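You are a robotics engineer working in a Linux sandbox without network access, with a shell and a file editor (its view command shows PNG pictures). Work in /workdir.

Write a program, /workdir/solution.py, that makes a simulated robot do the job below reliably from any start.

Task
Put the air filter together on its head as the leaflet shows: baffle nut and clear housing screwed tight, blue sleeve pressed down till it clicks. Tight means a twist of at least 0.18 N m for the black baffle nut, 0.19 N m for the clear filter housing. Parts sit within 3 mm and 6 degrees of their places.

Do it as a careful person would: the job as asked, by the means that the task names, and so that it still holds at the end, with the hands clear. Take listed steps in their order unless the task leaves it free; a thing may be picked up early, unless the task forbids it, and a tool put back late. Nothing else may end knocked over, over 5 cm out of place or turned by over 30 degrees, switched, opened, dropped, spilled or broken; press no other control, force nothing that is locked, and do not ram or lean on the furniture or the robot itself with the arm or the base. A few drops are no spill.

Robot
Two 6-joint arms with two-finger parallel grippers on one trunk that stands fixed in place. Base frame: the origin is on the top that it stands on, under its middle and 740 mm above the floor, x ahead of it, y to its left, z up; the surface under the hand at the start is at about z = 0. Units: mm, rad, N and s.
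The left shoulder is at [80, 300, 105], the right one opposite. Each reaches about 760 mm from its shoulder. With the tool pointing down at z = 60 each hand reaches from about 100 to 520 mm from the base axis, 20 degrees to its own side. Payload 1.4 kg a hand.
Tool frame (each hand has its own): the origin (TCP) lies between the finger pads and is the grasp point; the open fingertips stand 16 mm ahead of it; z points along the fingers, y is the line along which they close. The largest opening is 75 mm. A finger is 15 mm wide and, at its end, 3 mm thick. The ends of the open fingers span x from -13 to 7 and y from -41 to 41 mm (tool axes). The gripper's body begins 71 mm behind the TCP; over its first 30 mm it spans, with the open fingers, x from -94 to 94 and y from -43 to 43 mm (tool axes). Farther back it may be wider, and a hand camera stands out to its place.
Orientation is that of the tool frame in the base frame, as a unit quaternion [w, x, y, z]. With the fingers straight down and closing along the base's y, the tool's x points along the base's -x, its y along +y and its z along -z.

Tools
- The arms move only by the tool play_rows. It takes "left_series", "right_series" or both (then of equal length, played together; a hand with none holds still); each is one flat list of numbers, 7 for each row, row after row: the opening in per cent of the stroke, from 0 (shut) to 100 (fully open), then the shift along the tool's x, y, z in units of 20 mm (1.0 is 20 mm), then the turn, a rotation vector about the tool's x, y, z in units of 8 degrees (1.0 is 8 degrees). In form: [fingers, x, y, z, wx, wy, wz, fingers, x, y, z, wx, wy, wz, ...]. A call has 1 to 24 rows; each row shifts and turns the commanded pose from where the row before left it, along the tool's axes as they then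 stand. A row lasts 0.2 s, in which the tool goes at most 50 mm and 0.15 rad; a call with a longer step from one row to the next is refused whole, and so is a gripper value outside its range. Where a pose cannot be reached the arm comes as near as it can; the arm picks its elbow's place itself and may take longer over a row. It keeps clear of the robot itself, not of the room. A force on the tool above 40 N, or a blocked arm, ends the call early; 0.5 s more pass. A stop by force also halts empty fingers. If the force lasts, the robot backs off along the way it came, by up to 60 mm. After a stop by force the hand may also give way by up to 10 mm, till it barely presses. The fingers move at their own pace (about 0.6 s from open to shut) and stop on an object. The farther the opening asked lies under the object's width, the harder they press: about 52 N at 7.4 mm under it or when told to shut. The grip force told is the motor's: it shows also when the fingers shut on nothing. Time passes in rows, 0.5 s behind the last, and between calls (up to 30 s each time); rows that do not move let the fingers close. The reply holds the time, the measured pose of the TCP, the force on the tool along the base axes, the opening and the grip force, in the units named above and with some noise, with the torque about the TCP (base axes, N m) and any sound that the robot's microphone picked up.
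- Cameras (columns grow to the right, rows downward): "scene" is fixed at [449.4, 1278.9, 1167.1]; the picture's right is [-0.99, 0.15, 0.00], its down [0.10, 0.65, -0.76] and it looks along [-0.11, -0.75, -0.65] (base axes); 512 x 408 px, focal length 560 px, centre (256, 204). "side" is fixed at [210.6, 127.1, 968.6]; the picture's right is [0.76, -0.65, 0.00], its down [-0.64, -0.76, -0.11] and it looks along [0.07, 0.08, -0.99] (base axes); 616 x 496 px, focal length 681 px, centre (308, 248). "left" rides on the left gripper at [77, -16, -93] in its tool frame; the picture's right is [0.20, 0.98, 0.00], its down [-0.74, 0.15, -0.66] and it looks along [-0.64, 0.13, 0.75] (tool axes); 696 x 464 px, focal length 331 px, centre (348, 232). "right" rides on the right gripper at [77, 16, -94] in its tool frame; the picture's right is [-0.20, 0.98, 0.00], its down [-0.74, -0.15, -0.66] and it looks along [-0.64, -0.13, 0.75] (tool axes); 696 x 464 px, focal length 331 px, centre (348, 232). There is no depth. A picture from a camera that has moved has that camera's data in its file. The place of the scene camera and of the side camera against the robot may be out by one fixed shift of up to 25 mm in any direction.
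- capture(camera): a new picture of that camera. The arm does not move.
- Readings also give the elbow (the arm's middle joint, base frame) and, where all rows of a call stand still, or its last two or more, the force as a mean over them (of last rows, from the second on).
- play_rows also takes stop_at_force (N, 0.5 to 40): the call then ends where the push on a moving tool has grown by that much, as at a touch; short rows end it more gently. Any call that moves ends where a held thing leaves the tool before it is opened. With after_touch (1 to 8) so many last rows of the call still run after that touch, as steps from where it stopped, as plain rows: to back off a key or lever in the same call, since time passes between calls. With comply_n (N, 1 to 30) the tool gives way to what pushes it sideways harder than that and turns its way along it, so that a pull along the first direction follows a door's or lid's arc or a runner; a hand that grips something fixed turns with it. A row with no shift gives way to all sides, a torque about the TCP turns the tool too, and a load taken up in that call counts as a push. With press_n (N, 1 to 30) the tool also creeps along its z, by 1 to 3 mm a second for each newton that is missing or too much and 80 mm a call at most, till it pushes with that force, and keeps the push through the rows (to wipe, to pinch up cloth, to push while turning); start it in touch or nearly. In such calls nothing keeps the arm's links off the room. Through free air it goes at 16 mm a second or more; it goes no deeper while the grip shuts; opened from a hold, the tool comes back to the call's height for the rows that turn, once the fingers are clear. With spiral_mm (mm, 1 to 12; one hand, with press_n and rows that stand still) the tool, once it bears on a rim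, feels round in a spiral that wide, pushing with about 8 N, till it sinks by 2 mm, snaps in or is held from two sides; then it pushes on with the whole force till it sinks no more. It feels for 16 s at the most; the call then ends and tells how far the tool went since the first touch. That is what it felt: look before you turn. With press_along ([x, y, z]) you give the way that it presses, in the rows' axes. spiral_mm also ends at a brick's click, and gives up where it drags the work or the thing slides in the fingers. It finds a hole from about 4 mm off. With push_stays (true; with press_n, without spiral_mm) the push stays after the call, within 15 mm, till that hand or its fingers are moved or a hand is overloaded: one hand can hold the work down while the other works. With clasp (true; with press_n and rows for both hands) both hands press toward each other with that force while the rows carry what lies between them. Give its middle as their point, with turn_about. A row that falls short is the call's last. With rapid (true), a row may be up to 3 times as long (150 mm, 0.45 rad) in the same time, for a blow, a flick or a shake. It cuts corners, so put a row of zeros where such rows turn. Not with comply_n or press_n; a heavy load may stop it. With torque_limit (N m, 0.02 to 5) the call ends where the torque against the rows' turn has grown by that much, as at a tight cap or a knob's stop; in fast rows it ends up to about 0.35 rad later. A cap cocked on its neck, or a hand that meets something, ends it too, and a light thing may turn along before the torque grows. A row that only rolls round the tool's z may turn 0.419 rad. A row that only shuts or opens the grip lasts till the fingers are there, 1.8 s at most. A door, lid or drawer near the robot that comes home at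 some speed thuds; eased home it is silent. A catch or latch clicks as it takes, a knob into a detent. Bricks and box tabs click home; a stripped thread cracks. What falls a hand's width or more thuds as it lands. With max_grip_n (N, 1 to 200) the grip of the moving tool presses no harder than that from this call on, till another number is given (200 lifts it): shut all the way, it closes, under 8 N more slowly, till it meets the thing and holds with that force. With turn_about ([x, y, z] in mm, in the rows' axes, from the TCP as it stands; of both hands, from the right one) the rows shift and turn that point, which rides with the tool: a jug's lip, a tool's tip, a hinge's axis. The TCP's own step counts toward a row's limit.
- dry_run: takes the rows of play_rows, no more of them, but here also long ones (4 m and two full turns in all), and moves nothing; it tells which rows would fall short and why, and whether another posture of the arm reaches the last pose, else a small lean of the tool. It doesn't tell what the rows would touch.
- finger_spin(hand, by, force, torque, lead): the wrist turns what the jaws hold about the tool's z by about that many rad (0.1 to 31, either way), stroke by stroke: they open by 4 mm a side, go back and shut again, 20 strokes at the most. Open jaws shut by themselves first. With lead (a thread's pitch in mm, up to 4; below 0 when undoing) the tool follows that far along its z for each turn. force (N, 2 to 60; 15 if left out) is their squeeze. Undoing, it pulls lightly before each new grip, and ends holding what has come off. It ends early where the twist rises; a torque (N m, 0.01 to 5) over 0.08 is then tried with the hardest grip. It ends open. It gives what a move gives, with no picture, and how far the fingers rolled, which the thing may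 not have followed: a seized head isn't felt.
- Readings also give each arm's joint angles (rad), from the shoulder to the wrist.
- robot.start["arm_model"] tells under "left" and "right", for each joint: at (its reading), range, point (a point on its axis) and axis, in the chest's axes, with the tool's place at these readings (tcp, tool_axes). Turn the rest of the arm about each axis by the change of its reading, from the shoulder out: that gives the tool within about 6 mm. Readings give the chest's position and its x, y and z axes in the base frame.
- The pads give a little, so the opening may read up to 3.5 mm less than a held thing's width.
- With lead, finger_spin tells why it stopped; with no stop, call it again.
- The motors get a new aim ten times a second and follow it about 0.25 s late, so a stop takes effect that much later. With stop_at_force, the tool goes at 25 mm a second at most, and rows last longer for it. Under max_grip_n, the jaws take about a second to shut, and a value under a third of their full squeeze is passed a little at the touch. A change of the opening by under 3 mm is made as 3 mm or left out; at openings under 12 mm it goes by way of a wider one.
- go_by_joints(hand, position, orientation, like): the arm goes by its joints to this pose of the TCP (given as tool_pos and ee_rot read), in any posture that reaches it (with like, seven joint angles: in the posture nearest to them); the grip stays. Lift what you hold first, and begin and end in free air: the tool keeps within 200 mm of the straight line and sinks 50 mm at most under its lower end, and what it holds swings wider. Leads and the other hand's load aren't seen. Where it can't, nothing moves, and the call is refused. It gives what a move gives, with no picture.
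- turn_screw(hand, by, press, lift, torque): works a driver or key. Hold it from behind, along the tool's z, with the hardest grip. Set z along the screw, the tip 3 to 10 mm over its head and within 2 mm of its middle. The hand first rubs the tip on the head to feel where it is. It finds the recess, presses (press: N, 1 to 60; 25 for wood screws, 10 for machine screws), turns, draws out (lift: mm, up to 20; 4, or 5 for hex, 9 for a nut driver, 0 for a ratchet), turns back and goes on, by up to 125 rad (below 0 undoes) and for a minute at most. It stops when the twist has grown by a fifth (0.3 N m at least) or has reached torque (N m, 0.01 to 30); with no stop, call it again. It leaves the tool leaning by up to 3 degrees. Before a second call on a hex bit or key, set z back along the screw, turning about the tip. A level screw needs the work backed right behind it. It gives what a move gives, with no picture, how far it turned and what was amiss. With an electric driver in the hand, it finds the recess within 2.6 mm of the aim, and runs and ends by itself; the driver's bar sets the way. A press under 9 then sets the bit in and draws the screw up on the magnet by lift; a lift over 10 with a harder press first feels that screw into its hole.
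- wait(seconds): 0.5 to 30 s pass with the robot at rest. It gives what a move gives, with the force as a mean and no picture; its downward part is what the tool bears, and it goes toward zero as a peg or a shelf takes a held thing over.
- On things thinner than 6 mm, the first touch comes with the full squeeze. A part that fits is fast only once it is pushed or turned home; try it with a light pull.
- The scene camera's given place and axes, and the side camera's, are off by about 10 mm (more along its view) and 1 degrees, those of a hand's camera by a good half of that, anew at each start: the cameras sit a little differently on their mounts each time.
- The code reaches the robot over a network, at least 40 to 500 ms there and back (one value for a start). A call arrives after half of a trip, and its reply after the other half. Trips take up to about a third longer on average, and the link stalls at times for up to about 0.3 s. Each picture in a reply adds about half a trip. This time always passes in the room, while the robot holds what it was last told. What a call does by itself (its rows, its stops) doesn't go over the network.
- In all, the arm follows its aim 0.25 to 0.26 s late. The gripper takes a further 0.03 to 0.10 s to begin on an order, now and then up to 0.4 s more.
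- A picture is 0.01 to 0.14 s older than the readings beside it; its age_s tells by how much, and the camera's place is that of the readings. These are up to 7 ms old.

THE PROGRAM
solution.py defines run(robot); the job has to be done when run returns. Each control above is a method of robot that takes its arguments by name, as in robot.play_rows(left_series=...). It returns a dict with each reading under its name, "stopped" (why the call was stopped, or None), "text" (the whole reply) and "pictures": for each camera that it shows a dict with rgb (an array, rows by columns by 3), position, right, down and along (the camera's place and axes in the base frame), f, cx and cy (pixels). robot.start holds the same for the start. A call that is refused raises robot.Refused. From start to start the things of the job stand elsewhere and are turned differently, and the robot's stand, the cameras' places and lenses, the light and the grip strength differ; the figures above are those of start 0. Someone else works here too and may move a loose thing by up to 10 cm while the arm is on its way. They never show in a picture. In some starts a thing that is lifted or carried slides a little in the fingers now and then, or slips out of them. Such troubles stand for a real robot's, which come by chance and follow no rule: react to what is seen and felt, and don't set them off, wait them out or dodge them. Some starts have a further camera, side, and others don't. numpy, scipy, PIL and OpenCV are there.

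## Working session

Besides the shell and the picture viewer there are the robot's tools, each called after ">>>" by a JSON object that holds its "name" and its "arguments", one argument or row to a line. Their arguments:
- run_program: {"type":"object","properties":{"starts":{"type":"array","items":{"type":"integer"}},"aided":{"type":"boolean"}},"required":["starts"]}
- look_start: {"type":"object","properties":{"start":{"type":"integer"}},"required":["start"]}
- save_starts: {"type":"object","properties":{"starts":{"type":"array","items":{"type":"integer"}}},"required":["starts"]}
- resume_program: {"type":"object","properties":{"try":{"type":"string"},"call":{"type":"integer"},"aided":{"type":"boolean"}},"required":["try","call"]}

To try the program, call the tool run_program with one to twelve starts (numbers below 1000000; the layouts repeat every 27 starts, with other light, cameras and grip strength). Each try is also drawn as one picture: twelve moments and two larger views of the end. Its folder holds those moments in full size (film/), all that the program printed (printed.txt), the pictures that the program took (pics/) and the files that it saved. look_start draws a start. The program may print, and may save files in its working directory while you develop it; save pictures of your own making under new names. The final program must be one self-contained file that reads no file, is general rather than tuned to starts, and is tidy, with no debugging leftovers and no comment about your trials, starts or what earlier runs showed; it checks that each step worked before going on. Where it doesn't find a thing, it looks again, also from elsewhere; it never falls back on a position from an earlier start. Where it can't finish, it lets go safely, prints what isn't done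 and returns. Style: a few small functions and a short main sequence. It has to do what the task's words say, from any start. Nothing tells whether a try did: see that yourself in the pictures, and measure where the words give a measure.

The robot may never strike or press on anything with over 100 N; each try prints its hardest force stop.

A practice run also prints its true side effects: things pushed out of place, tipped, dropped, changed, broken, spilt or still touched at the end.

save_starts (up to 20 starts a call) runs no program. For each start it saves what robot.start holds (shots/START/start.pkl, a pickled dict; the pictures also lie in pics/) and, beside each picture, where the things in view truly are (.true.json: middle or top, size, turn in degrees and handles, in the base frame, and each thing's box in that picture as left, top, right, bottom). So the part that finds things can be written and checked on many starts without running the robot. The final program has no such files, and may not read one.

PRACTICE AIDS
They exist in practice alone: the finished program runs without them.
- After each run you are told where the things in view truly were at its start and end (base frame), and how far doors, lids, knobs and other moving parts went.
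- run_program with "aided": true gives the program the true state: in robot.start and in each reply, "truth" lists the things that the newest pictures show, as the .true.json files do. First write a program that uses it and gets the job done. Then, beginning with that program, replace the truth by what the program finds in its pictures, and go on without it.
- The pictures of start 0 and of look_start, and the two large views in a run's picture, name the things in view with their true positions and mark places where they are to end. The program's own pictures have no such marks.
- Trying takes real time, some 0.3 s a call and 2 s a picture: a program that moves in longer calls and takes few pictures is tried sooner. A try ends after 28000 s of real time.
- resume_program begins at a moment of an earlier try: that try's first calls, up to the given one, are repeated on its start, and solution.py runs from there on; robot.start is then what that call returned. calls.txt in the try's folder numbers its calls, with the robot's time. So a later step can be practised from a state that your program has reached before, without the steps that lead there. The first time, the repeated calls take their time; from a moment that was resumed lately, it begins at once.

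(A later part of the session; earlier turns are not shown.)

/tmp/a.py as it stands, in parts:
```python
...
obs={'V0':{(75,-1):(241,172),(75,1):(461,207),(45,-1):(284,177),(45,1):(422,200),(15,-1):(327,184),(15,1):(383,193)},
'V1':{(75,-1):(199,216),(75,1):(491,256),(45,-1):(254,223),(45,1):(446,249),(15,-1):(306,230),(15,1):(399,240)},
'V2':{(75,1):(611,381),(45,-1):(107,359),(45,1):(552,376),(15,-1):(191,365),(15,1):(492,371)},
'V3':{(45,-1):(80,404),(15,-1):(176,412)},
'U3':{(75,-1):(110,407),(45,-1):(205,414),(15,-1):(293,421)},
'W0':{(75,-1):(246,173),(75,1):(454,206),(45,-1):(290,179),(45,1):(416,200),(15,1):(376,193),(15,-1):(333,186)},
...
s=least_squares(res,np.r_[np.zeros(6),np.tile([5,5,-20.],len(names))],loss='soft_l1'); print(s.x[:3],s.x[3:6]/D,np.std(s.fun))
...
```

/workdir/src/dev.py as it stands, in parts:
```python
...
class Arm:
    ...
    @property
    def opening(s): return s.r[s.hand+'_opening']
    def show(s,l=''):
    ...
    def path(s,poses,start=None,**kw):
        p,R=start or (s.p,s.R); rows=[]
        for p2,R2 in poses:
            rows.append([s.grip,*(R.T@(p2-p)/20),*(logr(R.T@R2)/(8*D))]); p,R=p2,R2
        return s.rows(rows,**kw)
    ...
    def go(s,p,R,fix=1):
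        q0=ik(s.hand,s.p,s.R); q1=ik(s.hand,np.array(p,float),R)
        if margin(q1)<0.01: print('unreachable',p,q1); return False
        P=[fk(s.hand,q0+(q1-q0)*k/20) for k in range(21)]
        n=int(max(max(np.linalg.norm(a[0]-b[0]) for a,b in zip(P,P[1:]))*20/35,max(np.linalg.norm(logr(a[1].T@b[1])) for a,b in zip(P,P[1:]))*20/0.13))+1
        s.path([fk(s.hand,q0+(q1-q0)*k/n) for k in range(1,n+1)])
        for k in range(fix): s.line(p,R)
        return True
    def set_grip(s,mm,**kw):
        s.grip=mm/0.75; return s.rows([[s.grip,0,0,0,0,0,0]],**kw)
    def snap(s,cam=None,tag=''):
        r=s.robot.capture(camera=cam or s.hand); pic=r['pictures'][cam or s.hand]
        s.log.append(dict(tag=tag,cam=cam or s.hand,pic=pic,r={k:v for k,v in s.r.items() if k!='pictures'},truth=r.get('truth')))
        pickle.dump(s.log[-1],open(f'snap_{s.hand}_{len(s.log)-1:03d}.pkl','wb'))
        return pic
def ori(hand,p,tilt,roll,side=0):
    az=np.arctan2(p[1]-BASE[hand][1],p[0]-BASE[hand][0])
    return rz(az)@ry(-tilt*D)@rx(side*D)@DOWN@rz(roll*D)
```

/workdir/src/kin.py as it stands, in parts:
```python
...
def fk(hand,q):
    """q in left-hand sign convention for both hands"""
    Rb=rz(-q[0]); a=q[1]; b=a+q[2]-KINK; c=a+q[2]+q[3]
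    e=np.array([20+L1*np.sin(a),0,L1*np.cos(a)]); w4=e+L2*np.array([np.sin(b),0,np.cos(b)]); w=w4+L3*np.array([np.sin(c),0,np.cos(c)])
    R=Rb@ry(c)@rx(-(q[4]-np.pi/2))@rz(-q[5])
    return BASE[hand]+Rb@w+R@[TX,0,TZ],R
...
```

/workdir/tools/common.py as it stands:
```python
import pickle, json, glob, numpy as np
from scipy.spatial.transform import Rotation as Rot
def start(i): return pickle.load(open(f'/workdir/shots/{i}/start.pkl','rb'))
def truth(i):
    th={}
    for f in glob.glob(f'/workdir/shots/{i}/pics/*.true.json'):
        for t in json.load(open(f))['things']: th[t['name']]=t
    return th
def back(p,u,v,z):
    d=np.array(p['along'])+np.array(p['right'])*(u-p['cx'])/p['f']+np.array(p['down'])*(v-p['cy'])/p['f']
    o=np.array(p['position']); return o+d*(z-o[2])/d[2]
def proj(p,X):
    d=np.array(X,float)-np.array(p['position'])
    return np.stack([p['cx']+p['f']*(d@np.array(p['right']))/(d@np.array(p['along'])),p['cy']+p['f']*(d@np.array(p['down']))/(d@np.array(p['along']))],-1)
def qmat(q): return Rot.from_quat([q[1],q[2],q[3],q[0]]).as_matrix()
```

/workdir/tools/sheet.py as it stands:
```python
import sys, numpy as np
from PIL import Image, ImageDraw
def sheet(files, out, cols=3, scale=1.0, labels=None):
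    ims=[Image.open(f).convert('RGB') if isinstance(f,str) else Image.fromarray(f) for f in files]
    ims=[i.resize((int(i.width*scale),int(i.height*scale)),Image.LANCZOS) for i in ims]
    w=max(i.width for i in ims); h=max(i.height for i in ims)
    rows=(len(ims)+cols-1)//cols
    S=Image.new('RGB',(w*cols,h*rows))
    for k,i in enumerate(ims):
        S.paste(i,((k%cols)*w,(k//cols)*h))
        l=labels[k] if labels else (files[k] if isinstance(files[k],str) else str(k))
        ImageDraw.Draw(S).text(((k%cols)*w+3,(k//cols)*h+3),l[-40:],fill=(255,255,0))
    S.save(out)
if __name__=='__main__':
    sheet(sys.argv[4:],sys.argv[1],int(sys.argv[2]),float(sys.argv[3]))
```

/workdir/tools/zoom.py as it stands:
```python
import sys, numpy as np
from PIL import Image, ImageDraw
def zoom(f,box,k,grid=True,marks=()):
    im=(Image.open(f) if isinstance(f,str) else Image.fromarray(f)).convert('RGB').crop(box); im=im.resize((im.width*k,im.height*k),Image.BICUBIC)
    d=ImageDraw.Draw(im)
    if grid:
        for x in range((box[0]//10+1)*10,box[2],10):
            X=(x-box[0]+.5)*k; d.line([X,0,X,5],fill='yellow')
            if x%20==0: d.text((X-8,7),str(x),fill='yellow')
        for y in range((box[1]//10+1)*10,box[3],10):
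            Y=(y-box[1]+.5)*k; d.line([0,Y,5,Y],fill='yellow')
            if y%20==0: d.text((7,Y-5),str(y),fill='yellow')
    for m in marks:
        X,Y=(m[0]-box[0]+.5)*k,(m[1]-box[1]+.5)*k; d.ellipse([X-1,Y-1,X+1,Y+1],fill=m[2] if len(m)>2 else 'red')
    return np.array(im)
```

```bash
cd /workdir; cat >> /tmp/a.py <<'E'
r=s.fun[6:-2].reshape(-1,2); k=0
for n in names:
    print(n,[(key,tuple(np.round(r[k+j],1))) for j,key in enumerate(obs[n]) if np.abs(r[k+j]).max()>1.2]); k+=len(obs[n])
E
python3 /tmp/a.py | tail -9 | sed 's/np.float64//g'
```

```text
V0 [((75, -1), ((-2.3), (-1.5))), ((15, 1), ((-1.5), (0.3)))]
V1 [((75, -1), ((2.8), (-0.9))), ((15, 1), ((2.0), (3.3)))]
V2 [((75, 1), ((-4.5), (1.9))), ((45, -1), ((9.7), (-22.5))), ((45, 1), ((1.1), (1.8))), ((15, -1), ((-0.0), (-21.5))), ((15, 1), ((5.2), (1.6)))]
V3 []
U3 []
W0 []
W1 []
N [((45, -1), ((-0.3), (1.4))), ((75, 1), ((0.4), (-1.7))), ((45, 1), ((-0.3), (-1.3)))]
C [((15, 1), ((0.2), (1.3)))]
```

```bash
cd /workdir; cat > src/a_geom.py <<'E'
"""Assemble the air filter: swirl ring, element, baffle nut, housing, guard sleeve.

Lengths are in mm, angles in rad, poses are 4 x 4 matrices. A part's frame has its origin in the middle of the face
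that goes down on the head and z along its axis. The fixture's frame stands on the table under the stud.
"""
import itertools
from collections import namedtuple

import cv2
import numpy as np
from scipy.spatial.transform import Rotation

DEG = np.pi / 180
X, Y, Z = np.eye(3)


# ---------------------------------------------------------------- geometry

def unit(v):
    return v / np.maximum(np.linalg.norm(v, axis=-1, keepdims=True), 1e-9)


def pose(shift=(0, 0, 0), turn=(0, 0, 0)):
    """The pose with this origin and rotation vector; both may be stacks."""
    shift, turn = np.broadcast_arrays(np.asarray(shift, float), np.asarray(turn, float))
    T = np.zeros(shift.shape[:-1] + (4, 4))
    T[..., :3, :3] = Rotation.from_rotvec(turn.reshape(-1, 3).copy()).as_matrix().reshape(T[..., :3, :3].shape)
    T[..., :3, 3], T[..., 3, 3] = shift, 1
    return T


def frame(origin, z, x):
    """The pose with this origin and z axis, and its x axis as near to x as can be."""
    z = unit(np.asarray(z, float))
    y = unit(np.cross(z, x))
    T = np.eye(4)
    T[:3] = np.column_stack([np.cross(y, z), y, z, origin])
    return T


def inv(T):
    return np.linalg.inv(T)


def place(T, points):
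    return np.asarray(points, float) @ np.swapaxes(T[..., :3, :3], -1, -2) + (T[..., None, :3, 3] if T.ndim > 2 else T[:3, 3])


def turn_of(T):
    return Rotation.from_matrix(T[..., :3, :3]).as_rotvec()


def raised(T, height):
    return pose(height * Z) @ T


def angle(a, b):
    return float(np.arccos(np.clip(unit(a) @ unit(b), -1, 1)))


def grid(*axes):
    return np.array(list(itertools.product(*axes)), float)
E
cat > src/b_vision.py <<'E'


# ---------------------------------------------------------------- fitting outlines to pictures
# An outline is an array (n, 3, 3): for each sample its point, its tangent and a vector that points out of the body.

def segment(a, b, out, step=3.0):
    a, b = np.asarray(a, float), np.asarray(b, float)
    n = max(1, round(np.linalg.norm(b - a) / step))
    points = a + (b - a) * ((np.arange(n) + 0.5) / n)[:, None]
    return np.stack(np.broadcast_arrays(points, unit(b - a), np.asarray(out, float)), 1)


def circle(radius, z, step=2.0, centre=(0, 0)):
    a = np.linspace(0, 2 * np.pi, max(8, round(2 * np.pi * radius / step)), endpoint=False)
    out = np.stack([np.cos(a), np.sin(a), 0 * a], 1)
    return np.stack([out * radius + [*centre, z], np.cross(Z, out), out], 1)


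def flanks(radius, low, high, eye, step=2.0):
    """The two straight sides of a cylinder round z as the eye sees them."""
    half = np.arccos(min(1, radius / max(np.hypot(*eye[:2]), 1e-6)))
    outs = [np.array([np.cos(a), np.sin(a), 0]) for a in np.arctan2(eye[1], eye[0]) + np.array([half, -half])]
    return np.concatenate([segment(radius * o + low * Z, radius * o + high * Z, o, step) for o in outs])


def hidden(points, eye, boxes=(), cylinders=()):
    """Which points lie behind a box (low corner, high corner) or a cylinder round z (radius, low, high)."""
    ray = eye - points
    ray[np.abs(ray) < 1e-6] = 1e-6
    blocked = np.zeros(len(points), bool)
    least = 0.8 / np.linalg.norm(ray, axis=1)
    for low, high in boxes:
        a, b = (np.add(low, 0.2) - points) / ray, (np.subtract(high, 0.2) - points) / ray
        blocked |= np.minimum(np.maximum(a, b).min(1), 1) > np.maximum(np.minimum(a, b).max(1), least)
    for radius, low, high in cylinders:
        a, b = (low + 0.2 - points[:, 2]) / ray[:, 2], (high - 0.2 - points[:, 2]) / ray[:, 2]
        flat = (ray[:, :2] ** 2).sum(1)
        middle = -(points[:, :2] * ray[:, :2]).sum(1) / flat
        half = np.sqrt(np.maximum(middle ** 2 - ((points[:, :2] ** 2).sum(1) - (radius - 0.2) ** 2) / flat, 0))
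        leave = np.minimum(np.minimum(np.maximum(a, b), middle + half), 1)
        blocked |= leave > np.maximum(np.maximum(np.minimum(a, b), middle - half), least)
    return blocked


class View:
    """A picture, the pose of its camera and a mask of the pixels that are not covered by the hand."""

    def __init__(self, picture, camera=None):
        self.rgb = np.ascontiguousarray(picture['rgb'][..., :3], np.float32)
        self.smooth = cv2.GaussianBlur(self.rgb, (0, 0), 0.8)
        self.f, self.centre = picture['f'], np.array([picture['cx'], picture['cy']]) - 0.5
        self.camera = frame(picture['position'], picture['along'], picture['right']) if camera is None else camera
        self.free = np.ones(self.rgb.shape[:2], np.uint8)
        self.fields = {}

    def project(self, T, points):
        local = place(inv(self.camera) @ T, points)
        return local[..., :2] / np.maximum(local[..., 2:], 1) * self.f + self.centre

    def rays(self, pixels):
        flat = (np.asarray(pixels, float) - self.centre) / self.f
        return unit(np.concatenate([flat, np.ones_like(flat[..., :1])], -1)) @ self.camera[:3, :3].T

    def on_level(self, pixels, height):
        """Where the pixels' rays meet a level plane; far away for rays that never do."""
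        rays = self.rays(pixels)
        return self.camera[:3, 3] + rays * (height - self.camera[2, 3]) / np.minimum(rays[..., 2:], -1e-3)

    def eye(self, T):
        return place(inv(T), self.camera[:3, 3])

    def sample(self, image, pixels):
        flat = pixels.reshape(-1, 2).astype(np.float32)
        padded = np.resize(flat, (-(-len(flat) // 256), 256, 2))
        values = cv2.remap(image, padded, None, cv2.INTER_LINEAR if image.dtype == np.float32 else cv2.INTER_NEAREST)
        return values.reshape((-1,) + image.shape[2:])[:len(flat)].reshape(pixels.shape[:-1] + image.shape[2:])

    def cover(self, T, points, margin=3):
        """Mark the hull of the points as covered."""
        hull = cv2.convexHull(np.clip(self.project(T, points), -4000, 4000).round().astype(np.int32))
        cv2.fillConvexPoly(self.free, hull, 0)
        cv2.polylines(self.free, [hull], True, 0, 2 * margin)

    def trace(self, T, outline):
        """The outline's pixels, and their unit normals, pointing out of the body."""
        at, along, out = (self.project(T, outline[:, 0] + 0.1 * v) for v in (0, outline[:, 1], outline[:, 2]))
        normal = unit((along - at)[..., ::-1] * [1, -1])
        return at, normal * np.where((normal * (out - at)).sum(-1, keepdims=True) < 0, -1, 1)

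    def field(self, blur):
        """The direction of the edges at each pixel, as the doubled angle's cosine and sine times their clarity."""
        if blur not in self.fields:
            level = np.log(self.smooth + 25)
            gx, gy = (cv2.Sobel(level, cv2.CV_32F, *d, scale=1 / 8) for d in ((1, 0), (0, 1)))
            xx, xy, yy = (gx * gx).sum(2), (gx * gy).sum(2), (gy * gy).sum(2)
            both = np.dstack([xx - yy, 2 * xy]) / (xx + yy + 0.035 ** 2)[..., None]
            self.fields[blur] = cv2.GaussianBlur(both, (0, 0), blur) if blur else both
        return self.fields[blur]

    def agreement(self, T, outline, blur=0):
        """How well edges run along the outline, from 0 (chance) to 1, for one pose or a stack of them."""
        at, n = self.trace(T, outline)
        field, seen = self.sample(self.field(blur), at), self.sample(self.free, at)
        along = field[..., 0] * (n[..., 0] ** 2 - n[..., 1] ** 2) + field[..., 1] * 2 * n[..., 0] * n[..., 1]
        return (along * seen).sum(-1) / np.maximum(seen.sum(-1), 0.35 * len(outline))

    def nearest_edges(self, at, normal, reach, polarity=None):
        """For each pixel: the offset along its normal to the likeliest edge, and a weight for it."""
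        steps = np.arange(-reach - 1.5, reach + 1.6, 0.5)
        line = at[:, None] + steps[:, None] * normal[:, None]
        side = normal[:, None, ::-1] * [1, -1]
        profile = sum(self.sample(self.smooth, line + k * side) for k in (-1, 0, 1)) / 3
        slope = (profile[:, 2:] - profile[:, :-2]) / (profile.mean((1, 2), keepdims=True) + 25)
        strength = np.linalg.norm(slope, axis=2) if polarity is None else np.maximum(slope @ polarity, 0)
        before, peak, after = strength[:, :-2], strength[:, 1:-1], strength[:, 2:]
        offsets = steps[2:-2]
        merit = (peak >= before) * (peak >= after) * np.sqrt(peak) * np.exp(-0.7 * (offsets / reach) ** 2)
        pick = np.arange(len(at)), merit.argmax(1)
        fine = 0.25 * (after - before)[pick] / np.maximum((2 * peak - before - after)[pick], 1e-6)
        clear = self.sample(self.free, line).min(1) * (merit[pick] > 0)
        return offsets[pick[1]] + np.clip(fine, -0.5, 0.5), clear * peak[pick] ** 2 / (peak[pick] ** 2 + 0.05 ** 2)

    def fit(self, T, outline_of, spread, prior=None, reaches=(6, 4, 3, 2, 2), polarity=None):
        """Draw the pose T onto the picture's edges.

        outline_of(eye) gives the outline; spread is how far the pose may be off the prior: three shifts and three
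        turns in the prior's axes. Returns the pose and the share of the visible outline that lies on edges.
        """
        prior = T if prior is None else prior
        x = np.r_[(inv(prior) @ T)[:3, 3], turn_of(inv(prior) @ T)]
        stiff = 1 / np.asarray(spread, float) ** 2
        nudges = np.vstack([np.zeros(6), np.diag([1e-2] * 3 + [1e-4] * 3)])
        for reach in reaches:
            poses = prior @ pose(*np.split(x + nudges, 2, -1))
            outline = outline_of(self.eye(poses[0]))
            at, normal = self.trace(poses[0], outline)
            miss, weight = self.nearest_edges(at, normal, reach, polarity)
            slopes = ((self.project(poses[1:], outline[:, 0]) - at) * normal).sum(-1).T / nudges.sum(0)
            step = np.zeros(6)
            for scale in (reach, reach / 2, reach / 4, reach / 4):
                w = weight / (1 + ((miss - slopes @ step) / scale) ** 2) ** 2 / (0.5 + reach / 4) ** 2
                step = np.linalg.solve(slopes.T * w @ slopes + np.diag(stiff), slopes.T * w @ miss - stiff * x)
            x += step
        seen = self.sample(self.free, at).sum()
        share = (weight * (np.abs(miss - slopes @ step) < 0.9)).sum() / max(seen, 0.35 * len(outline))
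        return prior @ pose(x[:3], x[3:]), share
E
cat > tools/lib.py <<'E'
import glob,sys,pickle,json
sys.path[:0]=['/workdir/tools']
for _f in sorted(glob.glob('/workdir/src/[a-y]_*.py')): exec(compile(open(_f).read(),_f,'exec'))
from common import start, truth
from zoom import zoom
from sheet import sheet
from PIL import Image
np.set_printoptions(precision=2,suppress=True,linewidth=170)
def loadpic(path):
    p=json.load(open(path[:-4]+'.json')); p['rgb']=np.array(Image.open(path).convert('RGB')); return p
def draw(view,items,box=None,k=2,gamma=0.8):
    im=(255*(np.clip(view.rgb,0,255)/255)**gamma).astype(np.uint8); marks=[]
    for it in items:
        T,o=it[:2]; uv=view.project(T,o[:,0] if o.ndim==3 else o); fr=view.sample(view.free,uv)
        marks+=[(u,v,(it[2] if len(it)>2 else 'lime') if f else 'red') for (u,v),f in zip(uv,fr)]
    return zoom(im,box or (0,0,im.shape[1],im.shape[0]),k,marks=marks)
E
cat > /tmp/fing.py <<'E'
exec(open('/workdir/tools/lib.py').read())
from scipy.optimize import least_squares
MOUNT=frame([77.5,-16.2,-93.25],[-.643,.133,.754],[.2025,.979,0])
# polylines per finger (side -1, +1): inner far -> tip -> outer
P={-1:np.array([[-50,0,-42],[-17,0,8],[-5,0,16.5],[3.8,0,16],[4.6,2.2,15.2],[2,7.3,-7],[3,26,-48],[3.9,24.6,-59.9]]),
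    1:np.array([[-50,0,-42],[-17,0,4],[-5,0,16.5],[3.8,0,16],[4.6,2.2,15.2],[2,7.3,-7],[-2,28,-44],[-2,27,-58]])}
P={s:P[s].astype(float) for s in P}
NS=[16,3,2,1,6,14,5]
def outline(P,op):
    o=[]
    for s in (-1,1):
        V=(P[s]+[0,op/2,0])*[1,s,1]
        for i in range(7):
            out=[[-1,-s,0],[-1,-s,1],[0,-s,1],[1,0,1],[1,s,1],[1,s,1],[1,s,0]][i]
            o.append(segment(V[i],V[i+1],out,np.linalg.norm(V[i]-V[i+1])/NS[i]))
    return np.concatenate(o)
data=[]
for i in range(40):
    s=start(i)
    for h in ('left','right'):
        p=dict(s['pictures'][h])
        if h=='right': p['rgb']=p['rgb'][:,::-1]
        data.append([(i,h),View(p,MOUNT),s[h+'_opening']])
for n,op in ((5,75.1),(8,59.9),(10,45.0),(12,30.1),(14,14.9)):
    data.append([(4,'left'),View(loadpic(f'/workdir/runs/005_start4/pics/{n:03d}_left.png'),MOUNT),op])
G=pose(grid(*[np.arange(-18,19,3)]*3))
Ts={}
pol=np.ones(3)/np.sqrt(3)
for key,v,op in data:
    if key in Ts: continue
    o=outline(P,op); at,n=v.trace(G,o); L=np.log(v.smooth.mean(2)+10)
    ok=v.sample(v.free,at+5*n)*v.sample(v.free,at-5*n)
    sc=(np.clip(v.sample(L,at+5*n)-v.sample(L,at-5*n),-.5,.5)*ok).sum(-1)/ok.sum(-1).clip(60)
    T,sh=v.fit(G[sc.argmax()],lambda e:o,[10]*3+[.7*DEG]*3,np.eye(4),(10,8,6,4,3),pol); Ts[key]=T
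keys=list(Ts)
for it,reach in enumerate((5,4,3,2,2)):
    tg=[]
    for key,v,op in data:
        at,n=v.trace(Ts[key],outline(P,op)); m,w=v.nearest_edges(at,n,reach,pol); tg.append((at+n*m[:,None],n,np.sqrt(w)))
    def unpack(x): return {-1:P[-1]+x[:24].reshape(8,3),1:P[1]+x[24:48].reshape(8,3)},{k:Ts[k]@pose(x[48+6*j:51+6*j],x[51+6*j:54+6*j]*DEG) for j,k in enumerate(keys)}
    def res(x):
        Q,TT=unpack(x); out=[]; oo={}
        for (key,v,op),(t,n,w) in zip(data,tg):
            if op not in oo: oo[op]=outline(Q,op)[:,0]
            r=((v.project(TT[key],oo[op])-t)*n).sum(1)*w*(2 if op<74 else 1); out.append(r/np.sqrt(1+(r/(reach/3))**2))
        for k in keys:
            C=inv(TT[k])@MOUNT; out.append(np.r_[(C[:3,3]-MOUNT[:3,3])/6,turn_of(TT[k])/(0.6*DEG)]*.5)
        out.append(x[:48]/4)
        for s in (-1,1): out.append(Q[s][:4,1]/.1)
        return np.concatenate(out)
    from scipy.sparse import lil_matrix
    N=len(tg[0][0]); x0=np.zeros(48+6*len(keys)); S=lil_matrix((len(res(x0)),len(x0)),dtype=int); S[:,:48]=1
    for j,d in enumerate(data): k=keys.index(d[0]); S[j*N:(j+1)*N,48+6*k:54+6*k]=1
    for k in range(len(keys)): S[len(data)*N+6*k:len(data)*N+6*k+6,48+6*k:54+6*k]=1
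    from scipy.optimize._numdiff import approx_derivative, group_columns
    x=x0; gr=group_columns(S)
    for _ in range(3):
        J=approx_derivative(res,x,method='2-point',abs_step=1e-4,sparsity=(S,gr)); r=res(x); x=x-np.linalg.solve((J.T@J).toarray(),J.T@r)
    P,Ts=unpack(x); print(reach,np.std(res(x)[:N*len(data)]),flush=True)
print(P[-1],P[1],sep='\n')
E=np.array([np.r_[(inv(Ts[k])@MOUNT)[:3,3]-MOUNT[:3,3],turn_of(Ts[k])/DEG] for k in keys]); print(E.mean(0),E.std(0),np.abs(E).max(0)); print(E[::2].mean(0),E[1::2].mean(0))
pickle.dump((P,Ts),open('/tmp/fing.pkl','wb'))
sheet([draw(data[j][1],[(Ts[data[j][0]],outline(P,data[j][2]))],(0,150,696,464),2,.6) for j in (8,13,16,83)],'/workdir/view/a.png',1,.8)
E
python3 /tmp/fing.py
```

```text
5 0.9776105756754235
4 0.44355739556854873
3 0.2847057813478456
2 0.21436719221803122
2 0.21874805954320511
[[-42.61   0.19 -41.68]
 [-18.69   0.02   2.07]
 [ -5.4   -0.04  15.89]
 [  5.13  -0.    15.8 ]
 [  5.7    2.56  15.67]
 [  5.97   7.36 -12.13]
 [  6.07  24.86 -54.37]
 [  6.12  24.84 -57.84]]
[[-49.34   0.08 -45.06]
 [-16.78   0.05   0.61]
 [ -4.33   0.01  14.44]
 [  3.08   0.01  14.47]
 [  7.12   1.69  16.71]
 [  7.04   7.17 -12.69]
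 [  6.7   22.87 -48.83]
 [  6.08  23.79 -60.31]]
[-0.38  0.58  0.09 -0.13  0.01  0.16] [4.89 3.37 5.   0.38 0.34 0.4 ] [11.26  8.67 14.43  1.58  0.79  1.04]
[-0.05  0.81  0.86 -0.15  0.06  0.09] [-0.72  0.34 -0.67 -0.1  -0.04  0.22]
```

View /workdir/view/a.png

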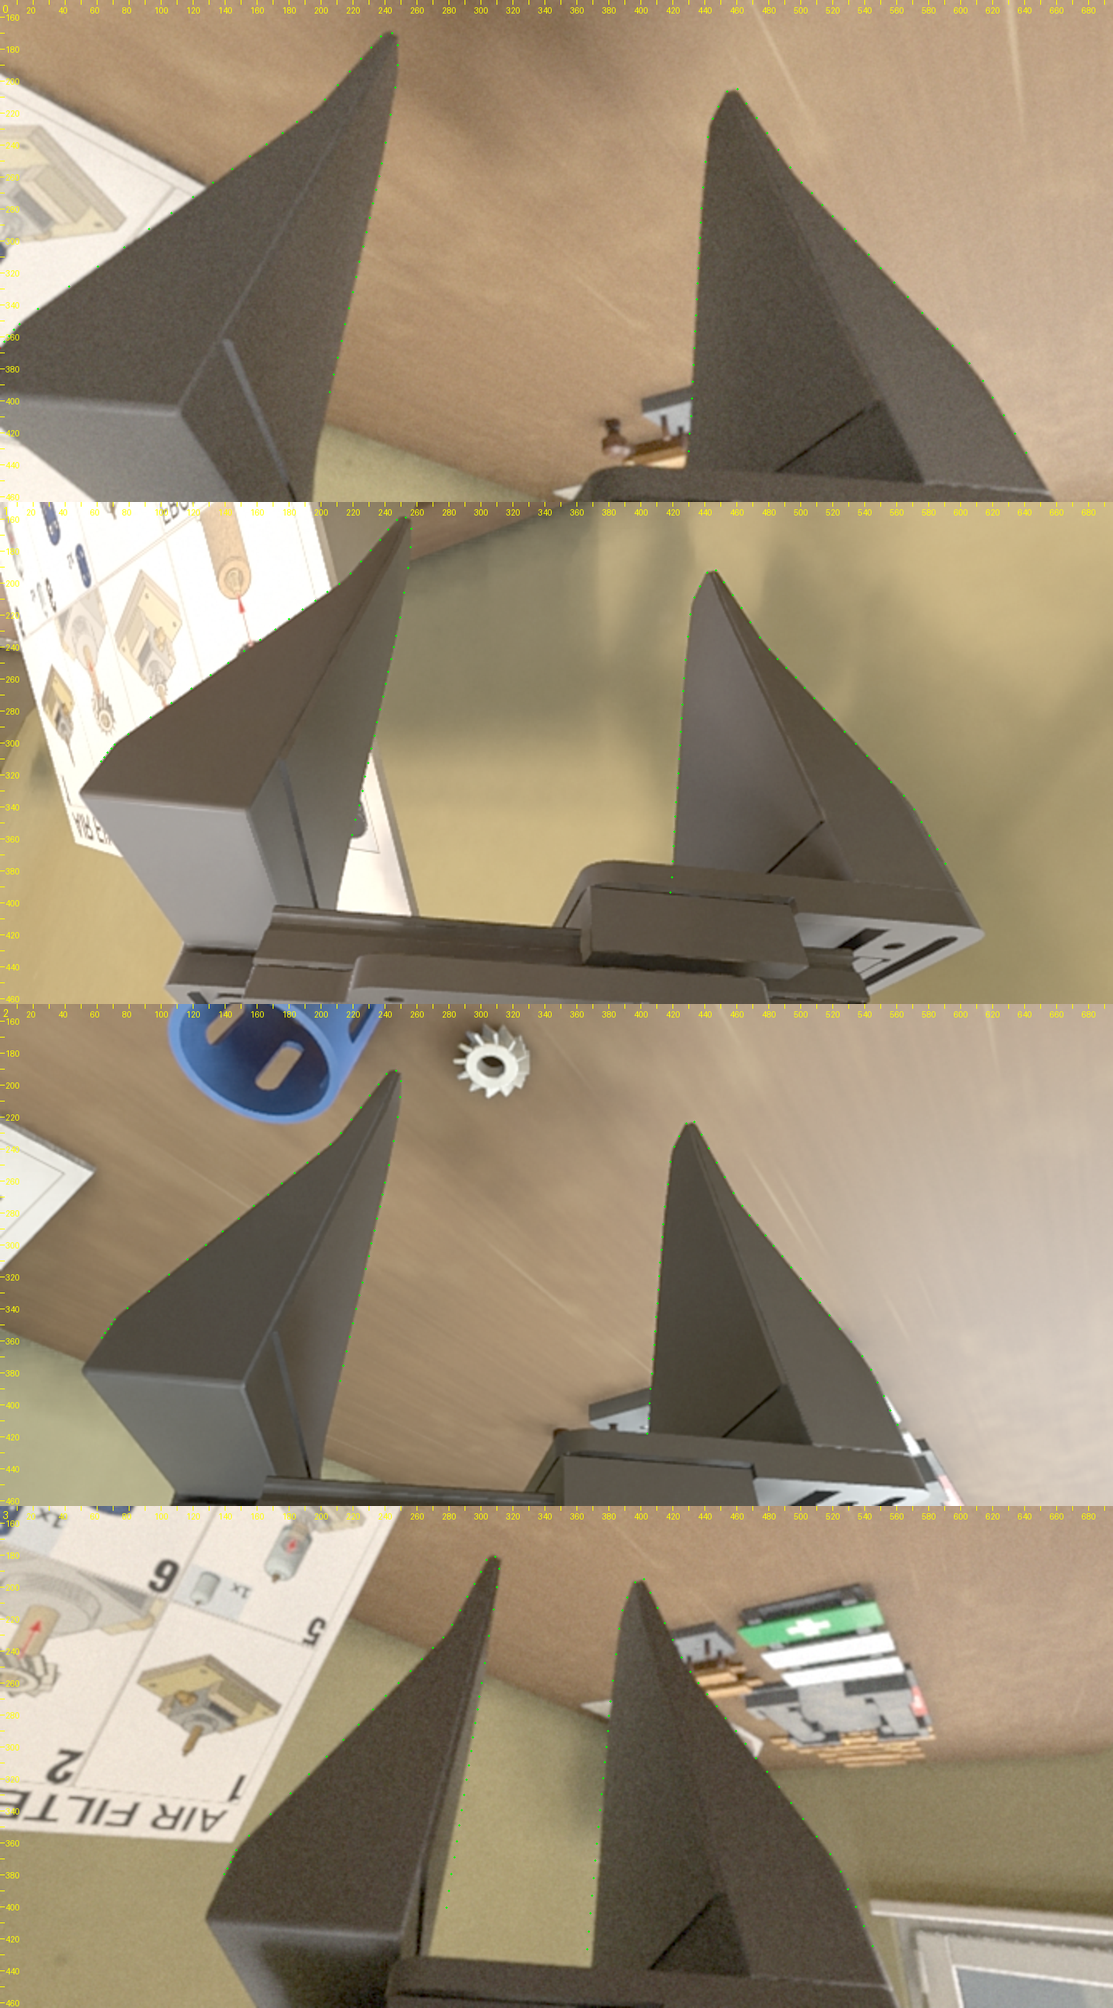

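```bash
cd /workdir; cat > /tmp/fix.py <<'E'
exec(open('/workdir/tools/lib.py').read())
from scipy.optimize._numdiff import approx_derivative
P,Ts=pickle.load(open('/tmp/fing.pkl','rb'))
MOUNT=frame([77.5,-16.2,-93.25],[-.643,.133,.754],[.2025,.979,0])
G=dict(px=70,py=50,pt=12,sx=58,sy=38,sr=3.5,b=27,bt=50,cx=33,ci=28,co=45,ct=34,boss=20,bosst=60,st=6,stt=100,tip=3,tipt=107)
def rect(x0,x1,y0,y1,z,n):
    C=[[x0,y0,z],[x1,y0,z],[x1,y1,z],[x0,y1,z]]; O=[-Y,X,Y,-X]
    return [segment(C[i],C[(i+1)%4],O[i],np.linalg.norm(np.subtract(C[i],C[(i+1)%4]))/n[i%2]) for i in range(4)]
def outl(g,eye):
    o=rect(-g['px'],g['px'],-g['py'],g['py'],g['pt'],(35,25))+rect(-g['px'],g['px'],-g['py'],g['py'],0,(18,12))+rect(-g['b'],g['b'],-g['b'],g['b'],g['bt'],(14,14))
    for s in (-1,1):
        o+=rect(-g['cx'],g['cx'],*sorted((s*g['ci'],s*g['co'])),g['ct'],(12,4))
        for t in (-1,1):
            o.append(circle(g['sr'],g['pt'],100,(s*g['sx'],t*g['sy'])))
            o.append(segment([s*g['cx'],t*g['co'],g['pt']],[s*g['cx'],t*g['co'],g['ct']],[s,t,0],(g['ct']-g['pt'])/5))
            o.append(segment([s*g['px'],t*g['py'],0],[s*g['px'],t*g['py'],g['pt']],[s,t,0],g['pt']/3))
        o.append(segment([-g['cx'],s*g['co'],g['pt']],[g['cx'],s*g['co'],g['pt']],s*Y,g['cx']/5))
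    o+=[circle(g['boss'],g['bosst'],2*np.pi*g['boss']/40),flanks(g['boss'],g['bt'],g['bosst'],eye,(g['bosst']-g['bt'])/3),flanks(g['st'],g['bosst'],g['stt']-2,eye,(g['stt']-2-g['bosst'])/14),flanks(g['tip'],g['stt'],g['tipt']-1,eye,(g['tipt']-1-g['stt'])/3),circle(g['tip']-.5,g['tipt'],100),circle(g['st'],g['bosst'],2*np.pi*g['st']/16)]
    return np.concatenate(o)
def vis(g,o,eye):
    B=[([-g['px'],-g['py'],0],[g['px'],g['py'],g['pt']]),([-g['b'],-g['b'],0],[g['b'],g['b'],g['bt']]),([-g['cx'],g['ci'],0],[g['cx'],g['co'],g['ct']]),([-g['cx'],-g['co'],0],[g['cx'],-g['ci'],g['ct']]),([-52,-8,22],[52,8,38])]
    return ~hidden(o[:,0],eye,B,[(g['boss'],0,g['bosst']),(g['st'],0,g['stt']),(g['tip'],0,g['tipt'])])
def mk(path,key):
    v=View(loadpic(path)); 
    T=v.camera@inv(MOUNT)@Ts[key]
    if key[1]=='right':
        Mi=np.diag([1,-1,1,1.]); T=v.camera@inv(Mi@MOUNT@np.diag([-1,1,1,1.]))@Mi@Ts[key]
    for s in (-1,1): v.cover(T,(np.vstack([P[s],[[-60,0,-70],[6,25,-70]]])+[0,37.5,0])*[1,s,1])
    return v
views=[mk(f'/workdir/runs/005_start4/pics/{n:03d}_left.png',(4,'left')) for n in (22,25,29,32,36,39,44,48,53,81)]+[mk('/workdir/runs/006_start28/pics/012_right.png',(28,'right'))]
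F0=[pose([355,165,0],[0,0,45.7*DEG])]*10+[pose([300,118,0],[0,0,95*DEG])]
TT=[]
for v,F in zip(views,F0):
    c=v.camera[:3,3]
    if F is F0[0]: F=inv(pose(c+[0,0,-12],np.array([2,-2,0])*DEG)@pose(-c))@F
    of=lambda e:(lambda o:o[vis(G,o,e)])(outl(G,e))
    o=of(v.eye(F)); C=F@pose(grid(np.arange(-30,31,2.5),np.arange(-30,31,2.5),[-8,0,8]))
    best=[]
    for yaw in (-4,0,4):
        CC=C@pose(turn=[0,0,yaw*DEG]); sc=v.agreement(CC,o[::3],2); best.append((sc.max(),CC[sc.argmax()]))
    T=max(best,key=lambda b:b[0])[1]
    T,sh=v.fit(T,of,[15]*3+[3*DEG]*3,reaches=(8,6,5,4,3,3,2)); TT.append(T); print(round(sh,2),T[:3,3],turn_of(T)/DEG)
names=[k for k in G if k not in('px',)]
for reach in (4,3,3,2,2):
    tg=[]
    for v,T in zip(views,TT):
        e=v.eye(T); o=outl(G,e); at,n=v.trace(T,o); m,w=v.nearest_edges(at,n,reach); tg.append((at+n*m[:,None],n,np.sqrt(w*vis(G,o,e)),e))
    def unp(x): return {**G,**{k:G[k]+x[i] for i,k in enumerate(names)}},[T@pose(x[len(names)+6*j:][:3],x[len(names)+6*j:][3:6]*DEG) for j,T in enumerate(TT)]
    def res(x,robust=None):
        g,T2=unp(x); return np.concatenate([((v.project(T,outl(g,t[3])[:,0])-t[0])*t[1]).sum(1)*t[2] for v,T,t in zip(views,T2,tg)]+[x/5])
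    x=np.zeros(len(names)+6*len(views)); J=approx_derivative(res,x,method='2-point',abs_step=1e-4); r=res(x)
    for sc in (reach,reach/2,reach/4,reach/4):
        w=1/(1+((r+J@x)/sc)**2)**2; x=-np.linalg.solve(J.T*w@J,J.T*w@r)
    G,TT=unp(x); print({k:round(float(v),1) for k,v in G.items()})
for v,T in zip(views,TT): print(T[:3,3],turn_of(T)/DEG)
ims=[]
for j in (1,2,3,7,8,10):
    v,T=views[j],TT[j]; e=v.eye(T); o=outl(G,e); c=v.project(T,np.array([0,0,40.])).astype(int); y0=max(0,c[1]-140)
    ims.append(draw(v,[(T,o[vis(G,o,e)])],(c[0]-130,y0,c[0]+150,y0+290),3))
sheet(ims,'/workdir/view/a.png',3,.78)
E
python3 - <<'E'
import sys; sys.path[:0]=['/workdir/tools']
from common import *
print(back(start(28)['pictures']['scene'],215,235,12))
E
python3 /tmp/fix.py
```

```text
[324.20953666   1.38629987  12.        ]
0.6 [346.17 158.07  14.67] [-0.66  2.63 46.53]
0.62 [347.15 158.12  14.98] [-0.48  2.78 46.56]
0.69 [345.19 158.11   9.32] [-1.45  2.08 45.52]
0.39 [362.94 157.72   0.31] [-1.2   2.31 50.  ]
0.66 [343.04 156.43   9.56] [-0.89  2.73 45.7 ]
0.61 [348.59 161.84  11.09] [-0.51  2.53 45.62]
0.68 [346.61 146.44  11.7 ] [-1.07  2.62 45.93]
0.64 [354.63 160.92  12.26] [-0.17  2.4  45.82]
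0.52 [351.16 143.22  15.51] [-1.14  2.04 45.66]
0.4 [360.97 170.26   2.13] [ 1.44  2.75 51.08]
0.78 [285.94 125.6   23.69] [ 2.84 -1.12 90.24]
{'px': 70.0, 'py': 50.2, 'pt': 12.1, 'sx': 58.0, 'sy': 37.9, 'sr': 3.5, 'b': 26.8, 'bt': 49.7, 'cx': 32.0, 'ci': 28.0, 'co': 46.1, 'ct': 34.4, 'boss': 19.6, 'bosst': 60.1, 'st': 5.7, 'stt': 100.0, 'tip': 2.9, 'tipt': 107.2}
{'px': 70.0, 'py': 50.2, 'pt': 12.2, 'sx': 57.9, 'sy': 37.7, 'sr': 3.5, 'b': 26.8, 'bt': 49.8, 'cx': 31.9, 'ci': 28.0, 'co': 46.1, 'ct': 34.5, 'boss': 19.5, 'bosst': 60.2, 'st': 5.7, 'stt': 100.0, 'tip': 2.8, 'tipt': 107.5}
{'px': 70.0, 'py': 50.2, 'pt': 12.2, 'sx': 57.9, 'sy': 37.7, 'sr': 3.5, 'b': 26.7, 'bt': 49.9, 'cx': 31.9, 'ci': 27.9, 'co': 46.1, 'ct': 34.6, 'boss': 19.4, 'bosst': 60.3, 'st': 5.7, 'stt': 100.0, 'tip': 2.7, 'tipt': 107.6}
{'px': 70.0, 'py': 50.2, 'pt': 12.3, 'sx': 57.9, 'sy': 37.7, 'sr': 3.6, 'b': 26.8, 'bt': 49.9, 'cx': 31.9, 'ci': 28.0, 'co': 46.1, 'ct': 34.7, 'boss': 19.4, 'bosst': 60.4, 'st': 5.7, 'stt': 100.0, 'tip': 2.7, 'tipt': 107.7}
{'px': 70.0, 'py': 50.2, 'pt': 12.4, 'sx': 57.9, 'sy': 37.7, 'sr': 3.6, 'b': 26.8, 'bt': 50.0, 'cx': 31.9, 'ci': 28.0, 'co': 46.1, 'ct': 34.7, 'boss': 19.4, 'bosst': 60.4, 'st': 5.7, 'stt': 100.0, 'tip': 2.8, 'tipt': 107.7}
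[346.17 158.05  14.31] [-0.68  2.62 46.56]
[347.25 157.99  14.43] [-0.55  2.62 46.61]
[345.25 158.02   9.03] [-1.26  2.27 45.51]
[362.78 157.88   0.37] [-1.39  2.06 50.01]
[342.94 156.52   9.15] [-0.96  2.6  45.67]
[348.61 161.77  10.51] [-0.52  2.53 45.7 ]
[345.1  146.    13.89] [-1.27  2.69 45.73]
[354.78 160.81  11.71] [-0.53  2.5  45.72]
[351.28 143.07  15.81] [-1.55  2.75 45.8 ]
[359.15 170.14   2.97] [ 1.34  3.31 50.92]
[286.38 127.29  22.8 ] [ 3.12 -1.7  90.17]
```

View /workdir/view/a.png

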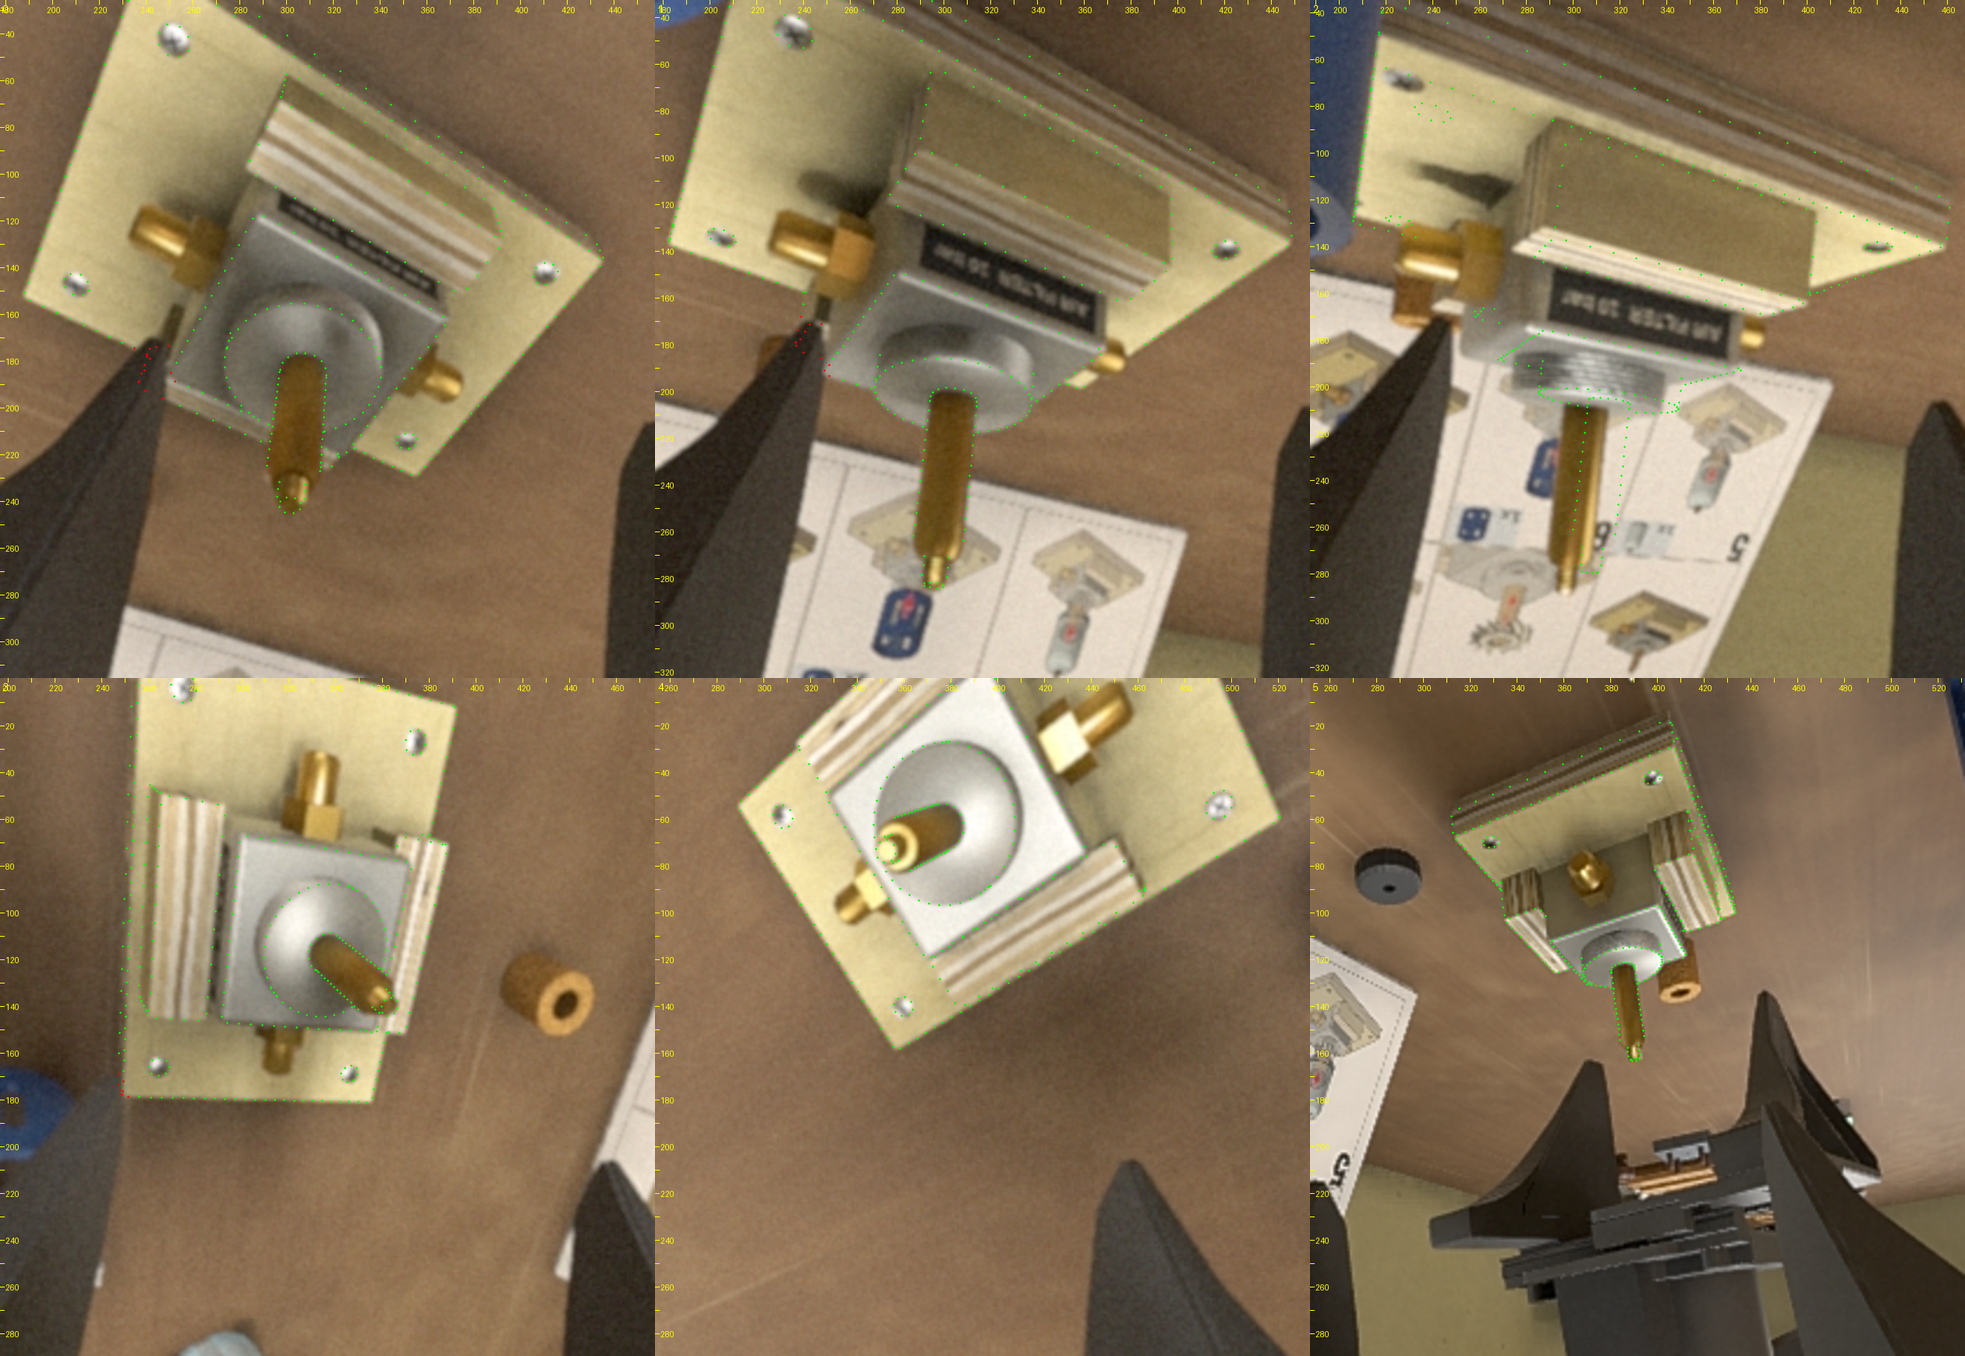

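```bash
cd /workdir; cat > /tmp/a.py <<'E'
import sys; sys.path[:0]=['tools','src']
from kin import *
rng=np.random.default_rng(0); best=[]
for _ in range(60000):
    q=np.array([0,rng.uniform(-.3,.6),rng.uniform(.6,1.6),1.48,np.pi/2+rng.uniform(-1,1),rng.choice([-2,2,-1.8,1.8])])
    p,R=fk('left',q); c=p+R@[77.5,-16,-93]; al=R@[-.643,.133,.754]
    if p[2]>300 and 240<c[0]-60<340: best.append((np.arccos(-al[2])/D-c[2]*.1,q,p,c,al))
for sg in (1,-1):
    b=sorted([b for b in best if b[1][5]*sg>0],key=lambda b:b[0])
    for x in b[:3]: print(*x)
E
python3 /tmp/a.py
```

```text
-44.668405215444174 [ 0.   -0.09  1.33  1.48  0.95  2.  ] [361.13 170.57 342.58] [357.6  172.97 464.62] [ 0.02 -0.01 -1.  ]
-44.608320539929736 [0.   0.02 1.21 1.48 0.94 2.  ] [390.76 169.89 346.9 ] [386.2  172.98 468.88] [ 0.03 -0.02 -1.  ]
-44.30572392819664 [ 0.   -0.02  1.25  1.48  0.92  2.  ] [379.27 167.79 348.38] [375.08 173.04 470.31] [ 0.03 -0.03 -1.  ]
-36.617887516337234 [ 0.    0.07  1.36  1.48  2.33 -2.  ] [388.14 443.37 304.82] [377.27 435.37 426.19] [ 0.09  0.05 -0.99]
-36.592445084460834 [ 0.    0.09  1.34  1.48  2.33 -2.  ] [393.06 443.75 303.69] [382.74 435.26 425.07] [ 0.08  0.06 -0.99]
-36.25873702861063 [ 0.   -0.06  1.48  1.48  2.35 -2.  ] [354.4  445.07 307.89] [343.42 434.84 429.08] [ 0.09  0.07 -0.99]
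```

```bash
cd /workdir; cat > /tmp/main.py <<'E'
def run(robot):
    a=Arm(robot,'left')
    a.go([330,300,260],ori('left',[330,300,260],25,0),0)
    for o in (75,52,28):
        a.set_grip(o); a.snap(tag='finger')
    a.set_grip(0,max_grip_n=5)
    for j1 in (-35,5,45):
        a.go(*fk('left',np.array([j1*D,-.05,1.29,1.48,.93,2.0])),0); a.snap(tag='survey')
        if j1==-35:
            a.snap('scene',tag='survey')
            if 'side' in robot.start['pictures']: a.snap('side',tag='survey')
E
cat src/kin.py src/dev.py /tmp/main.py > solution.py
```

```text
(no output)
```

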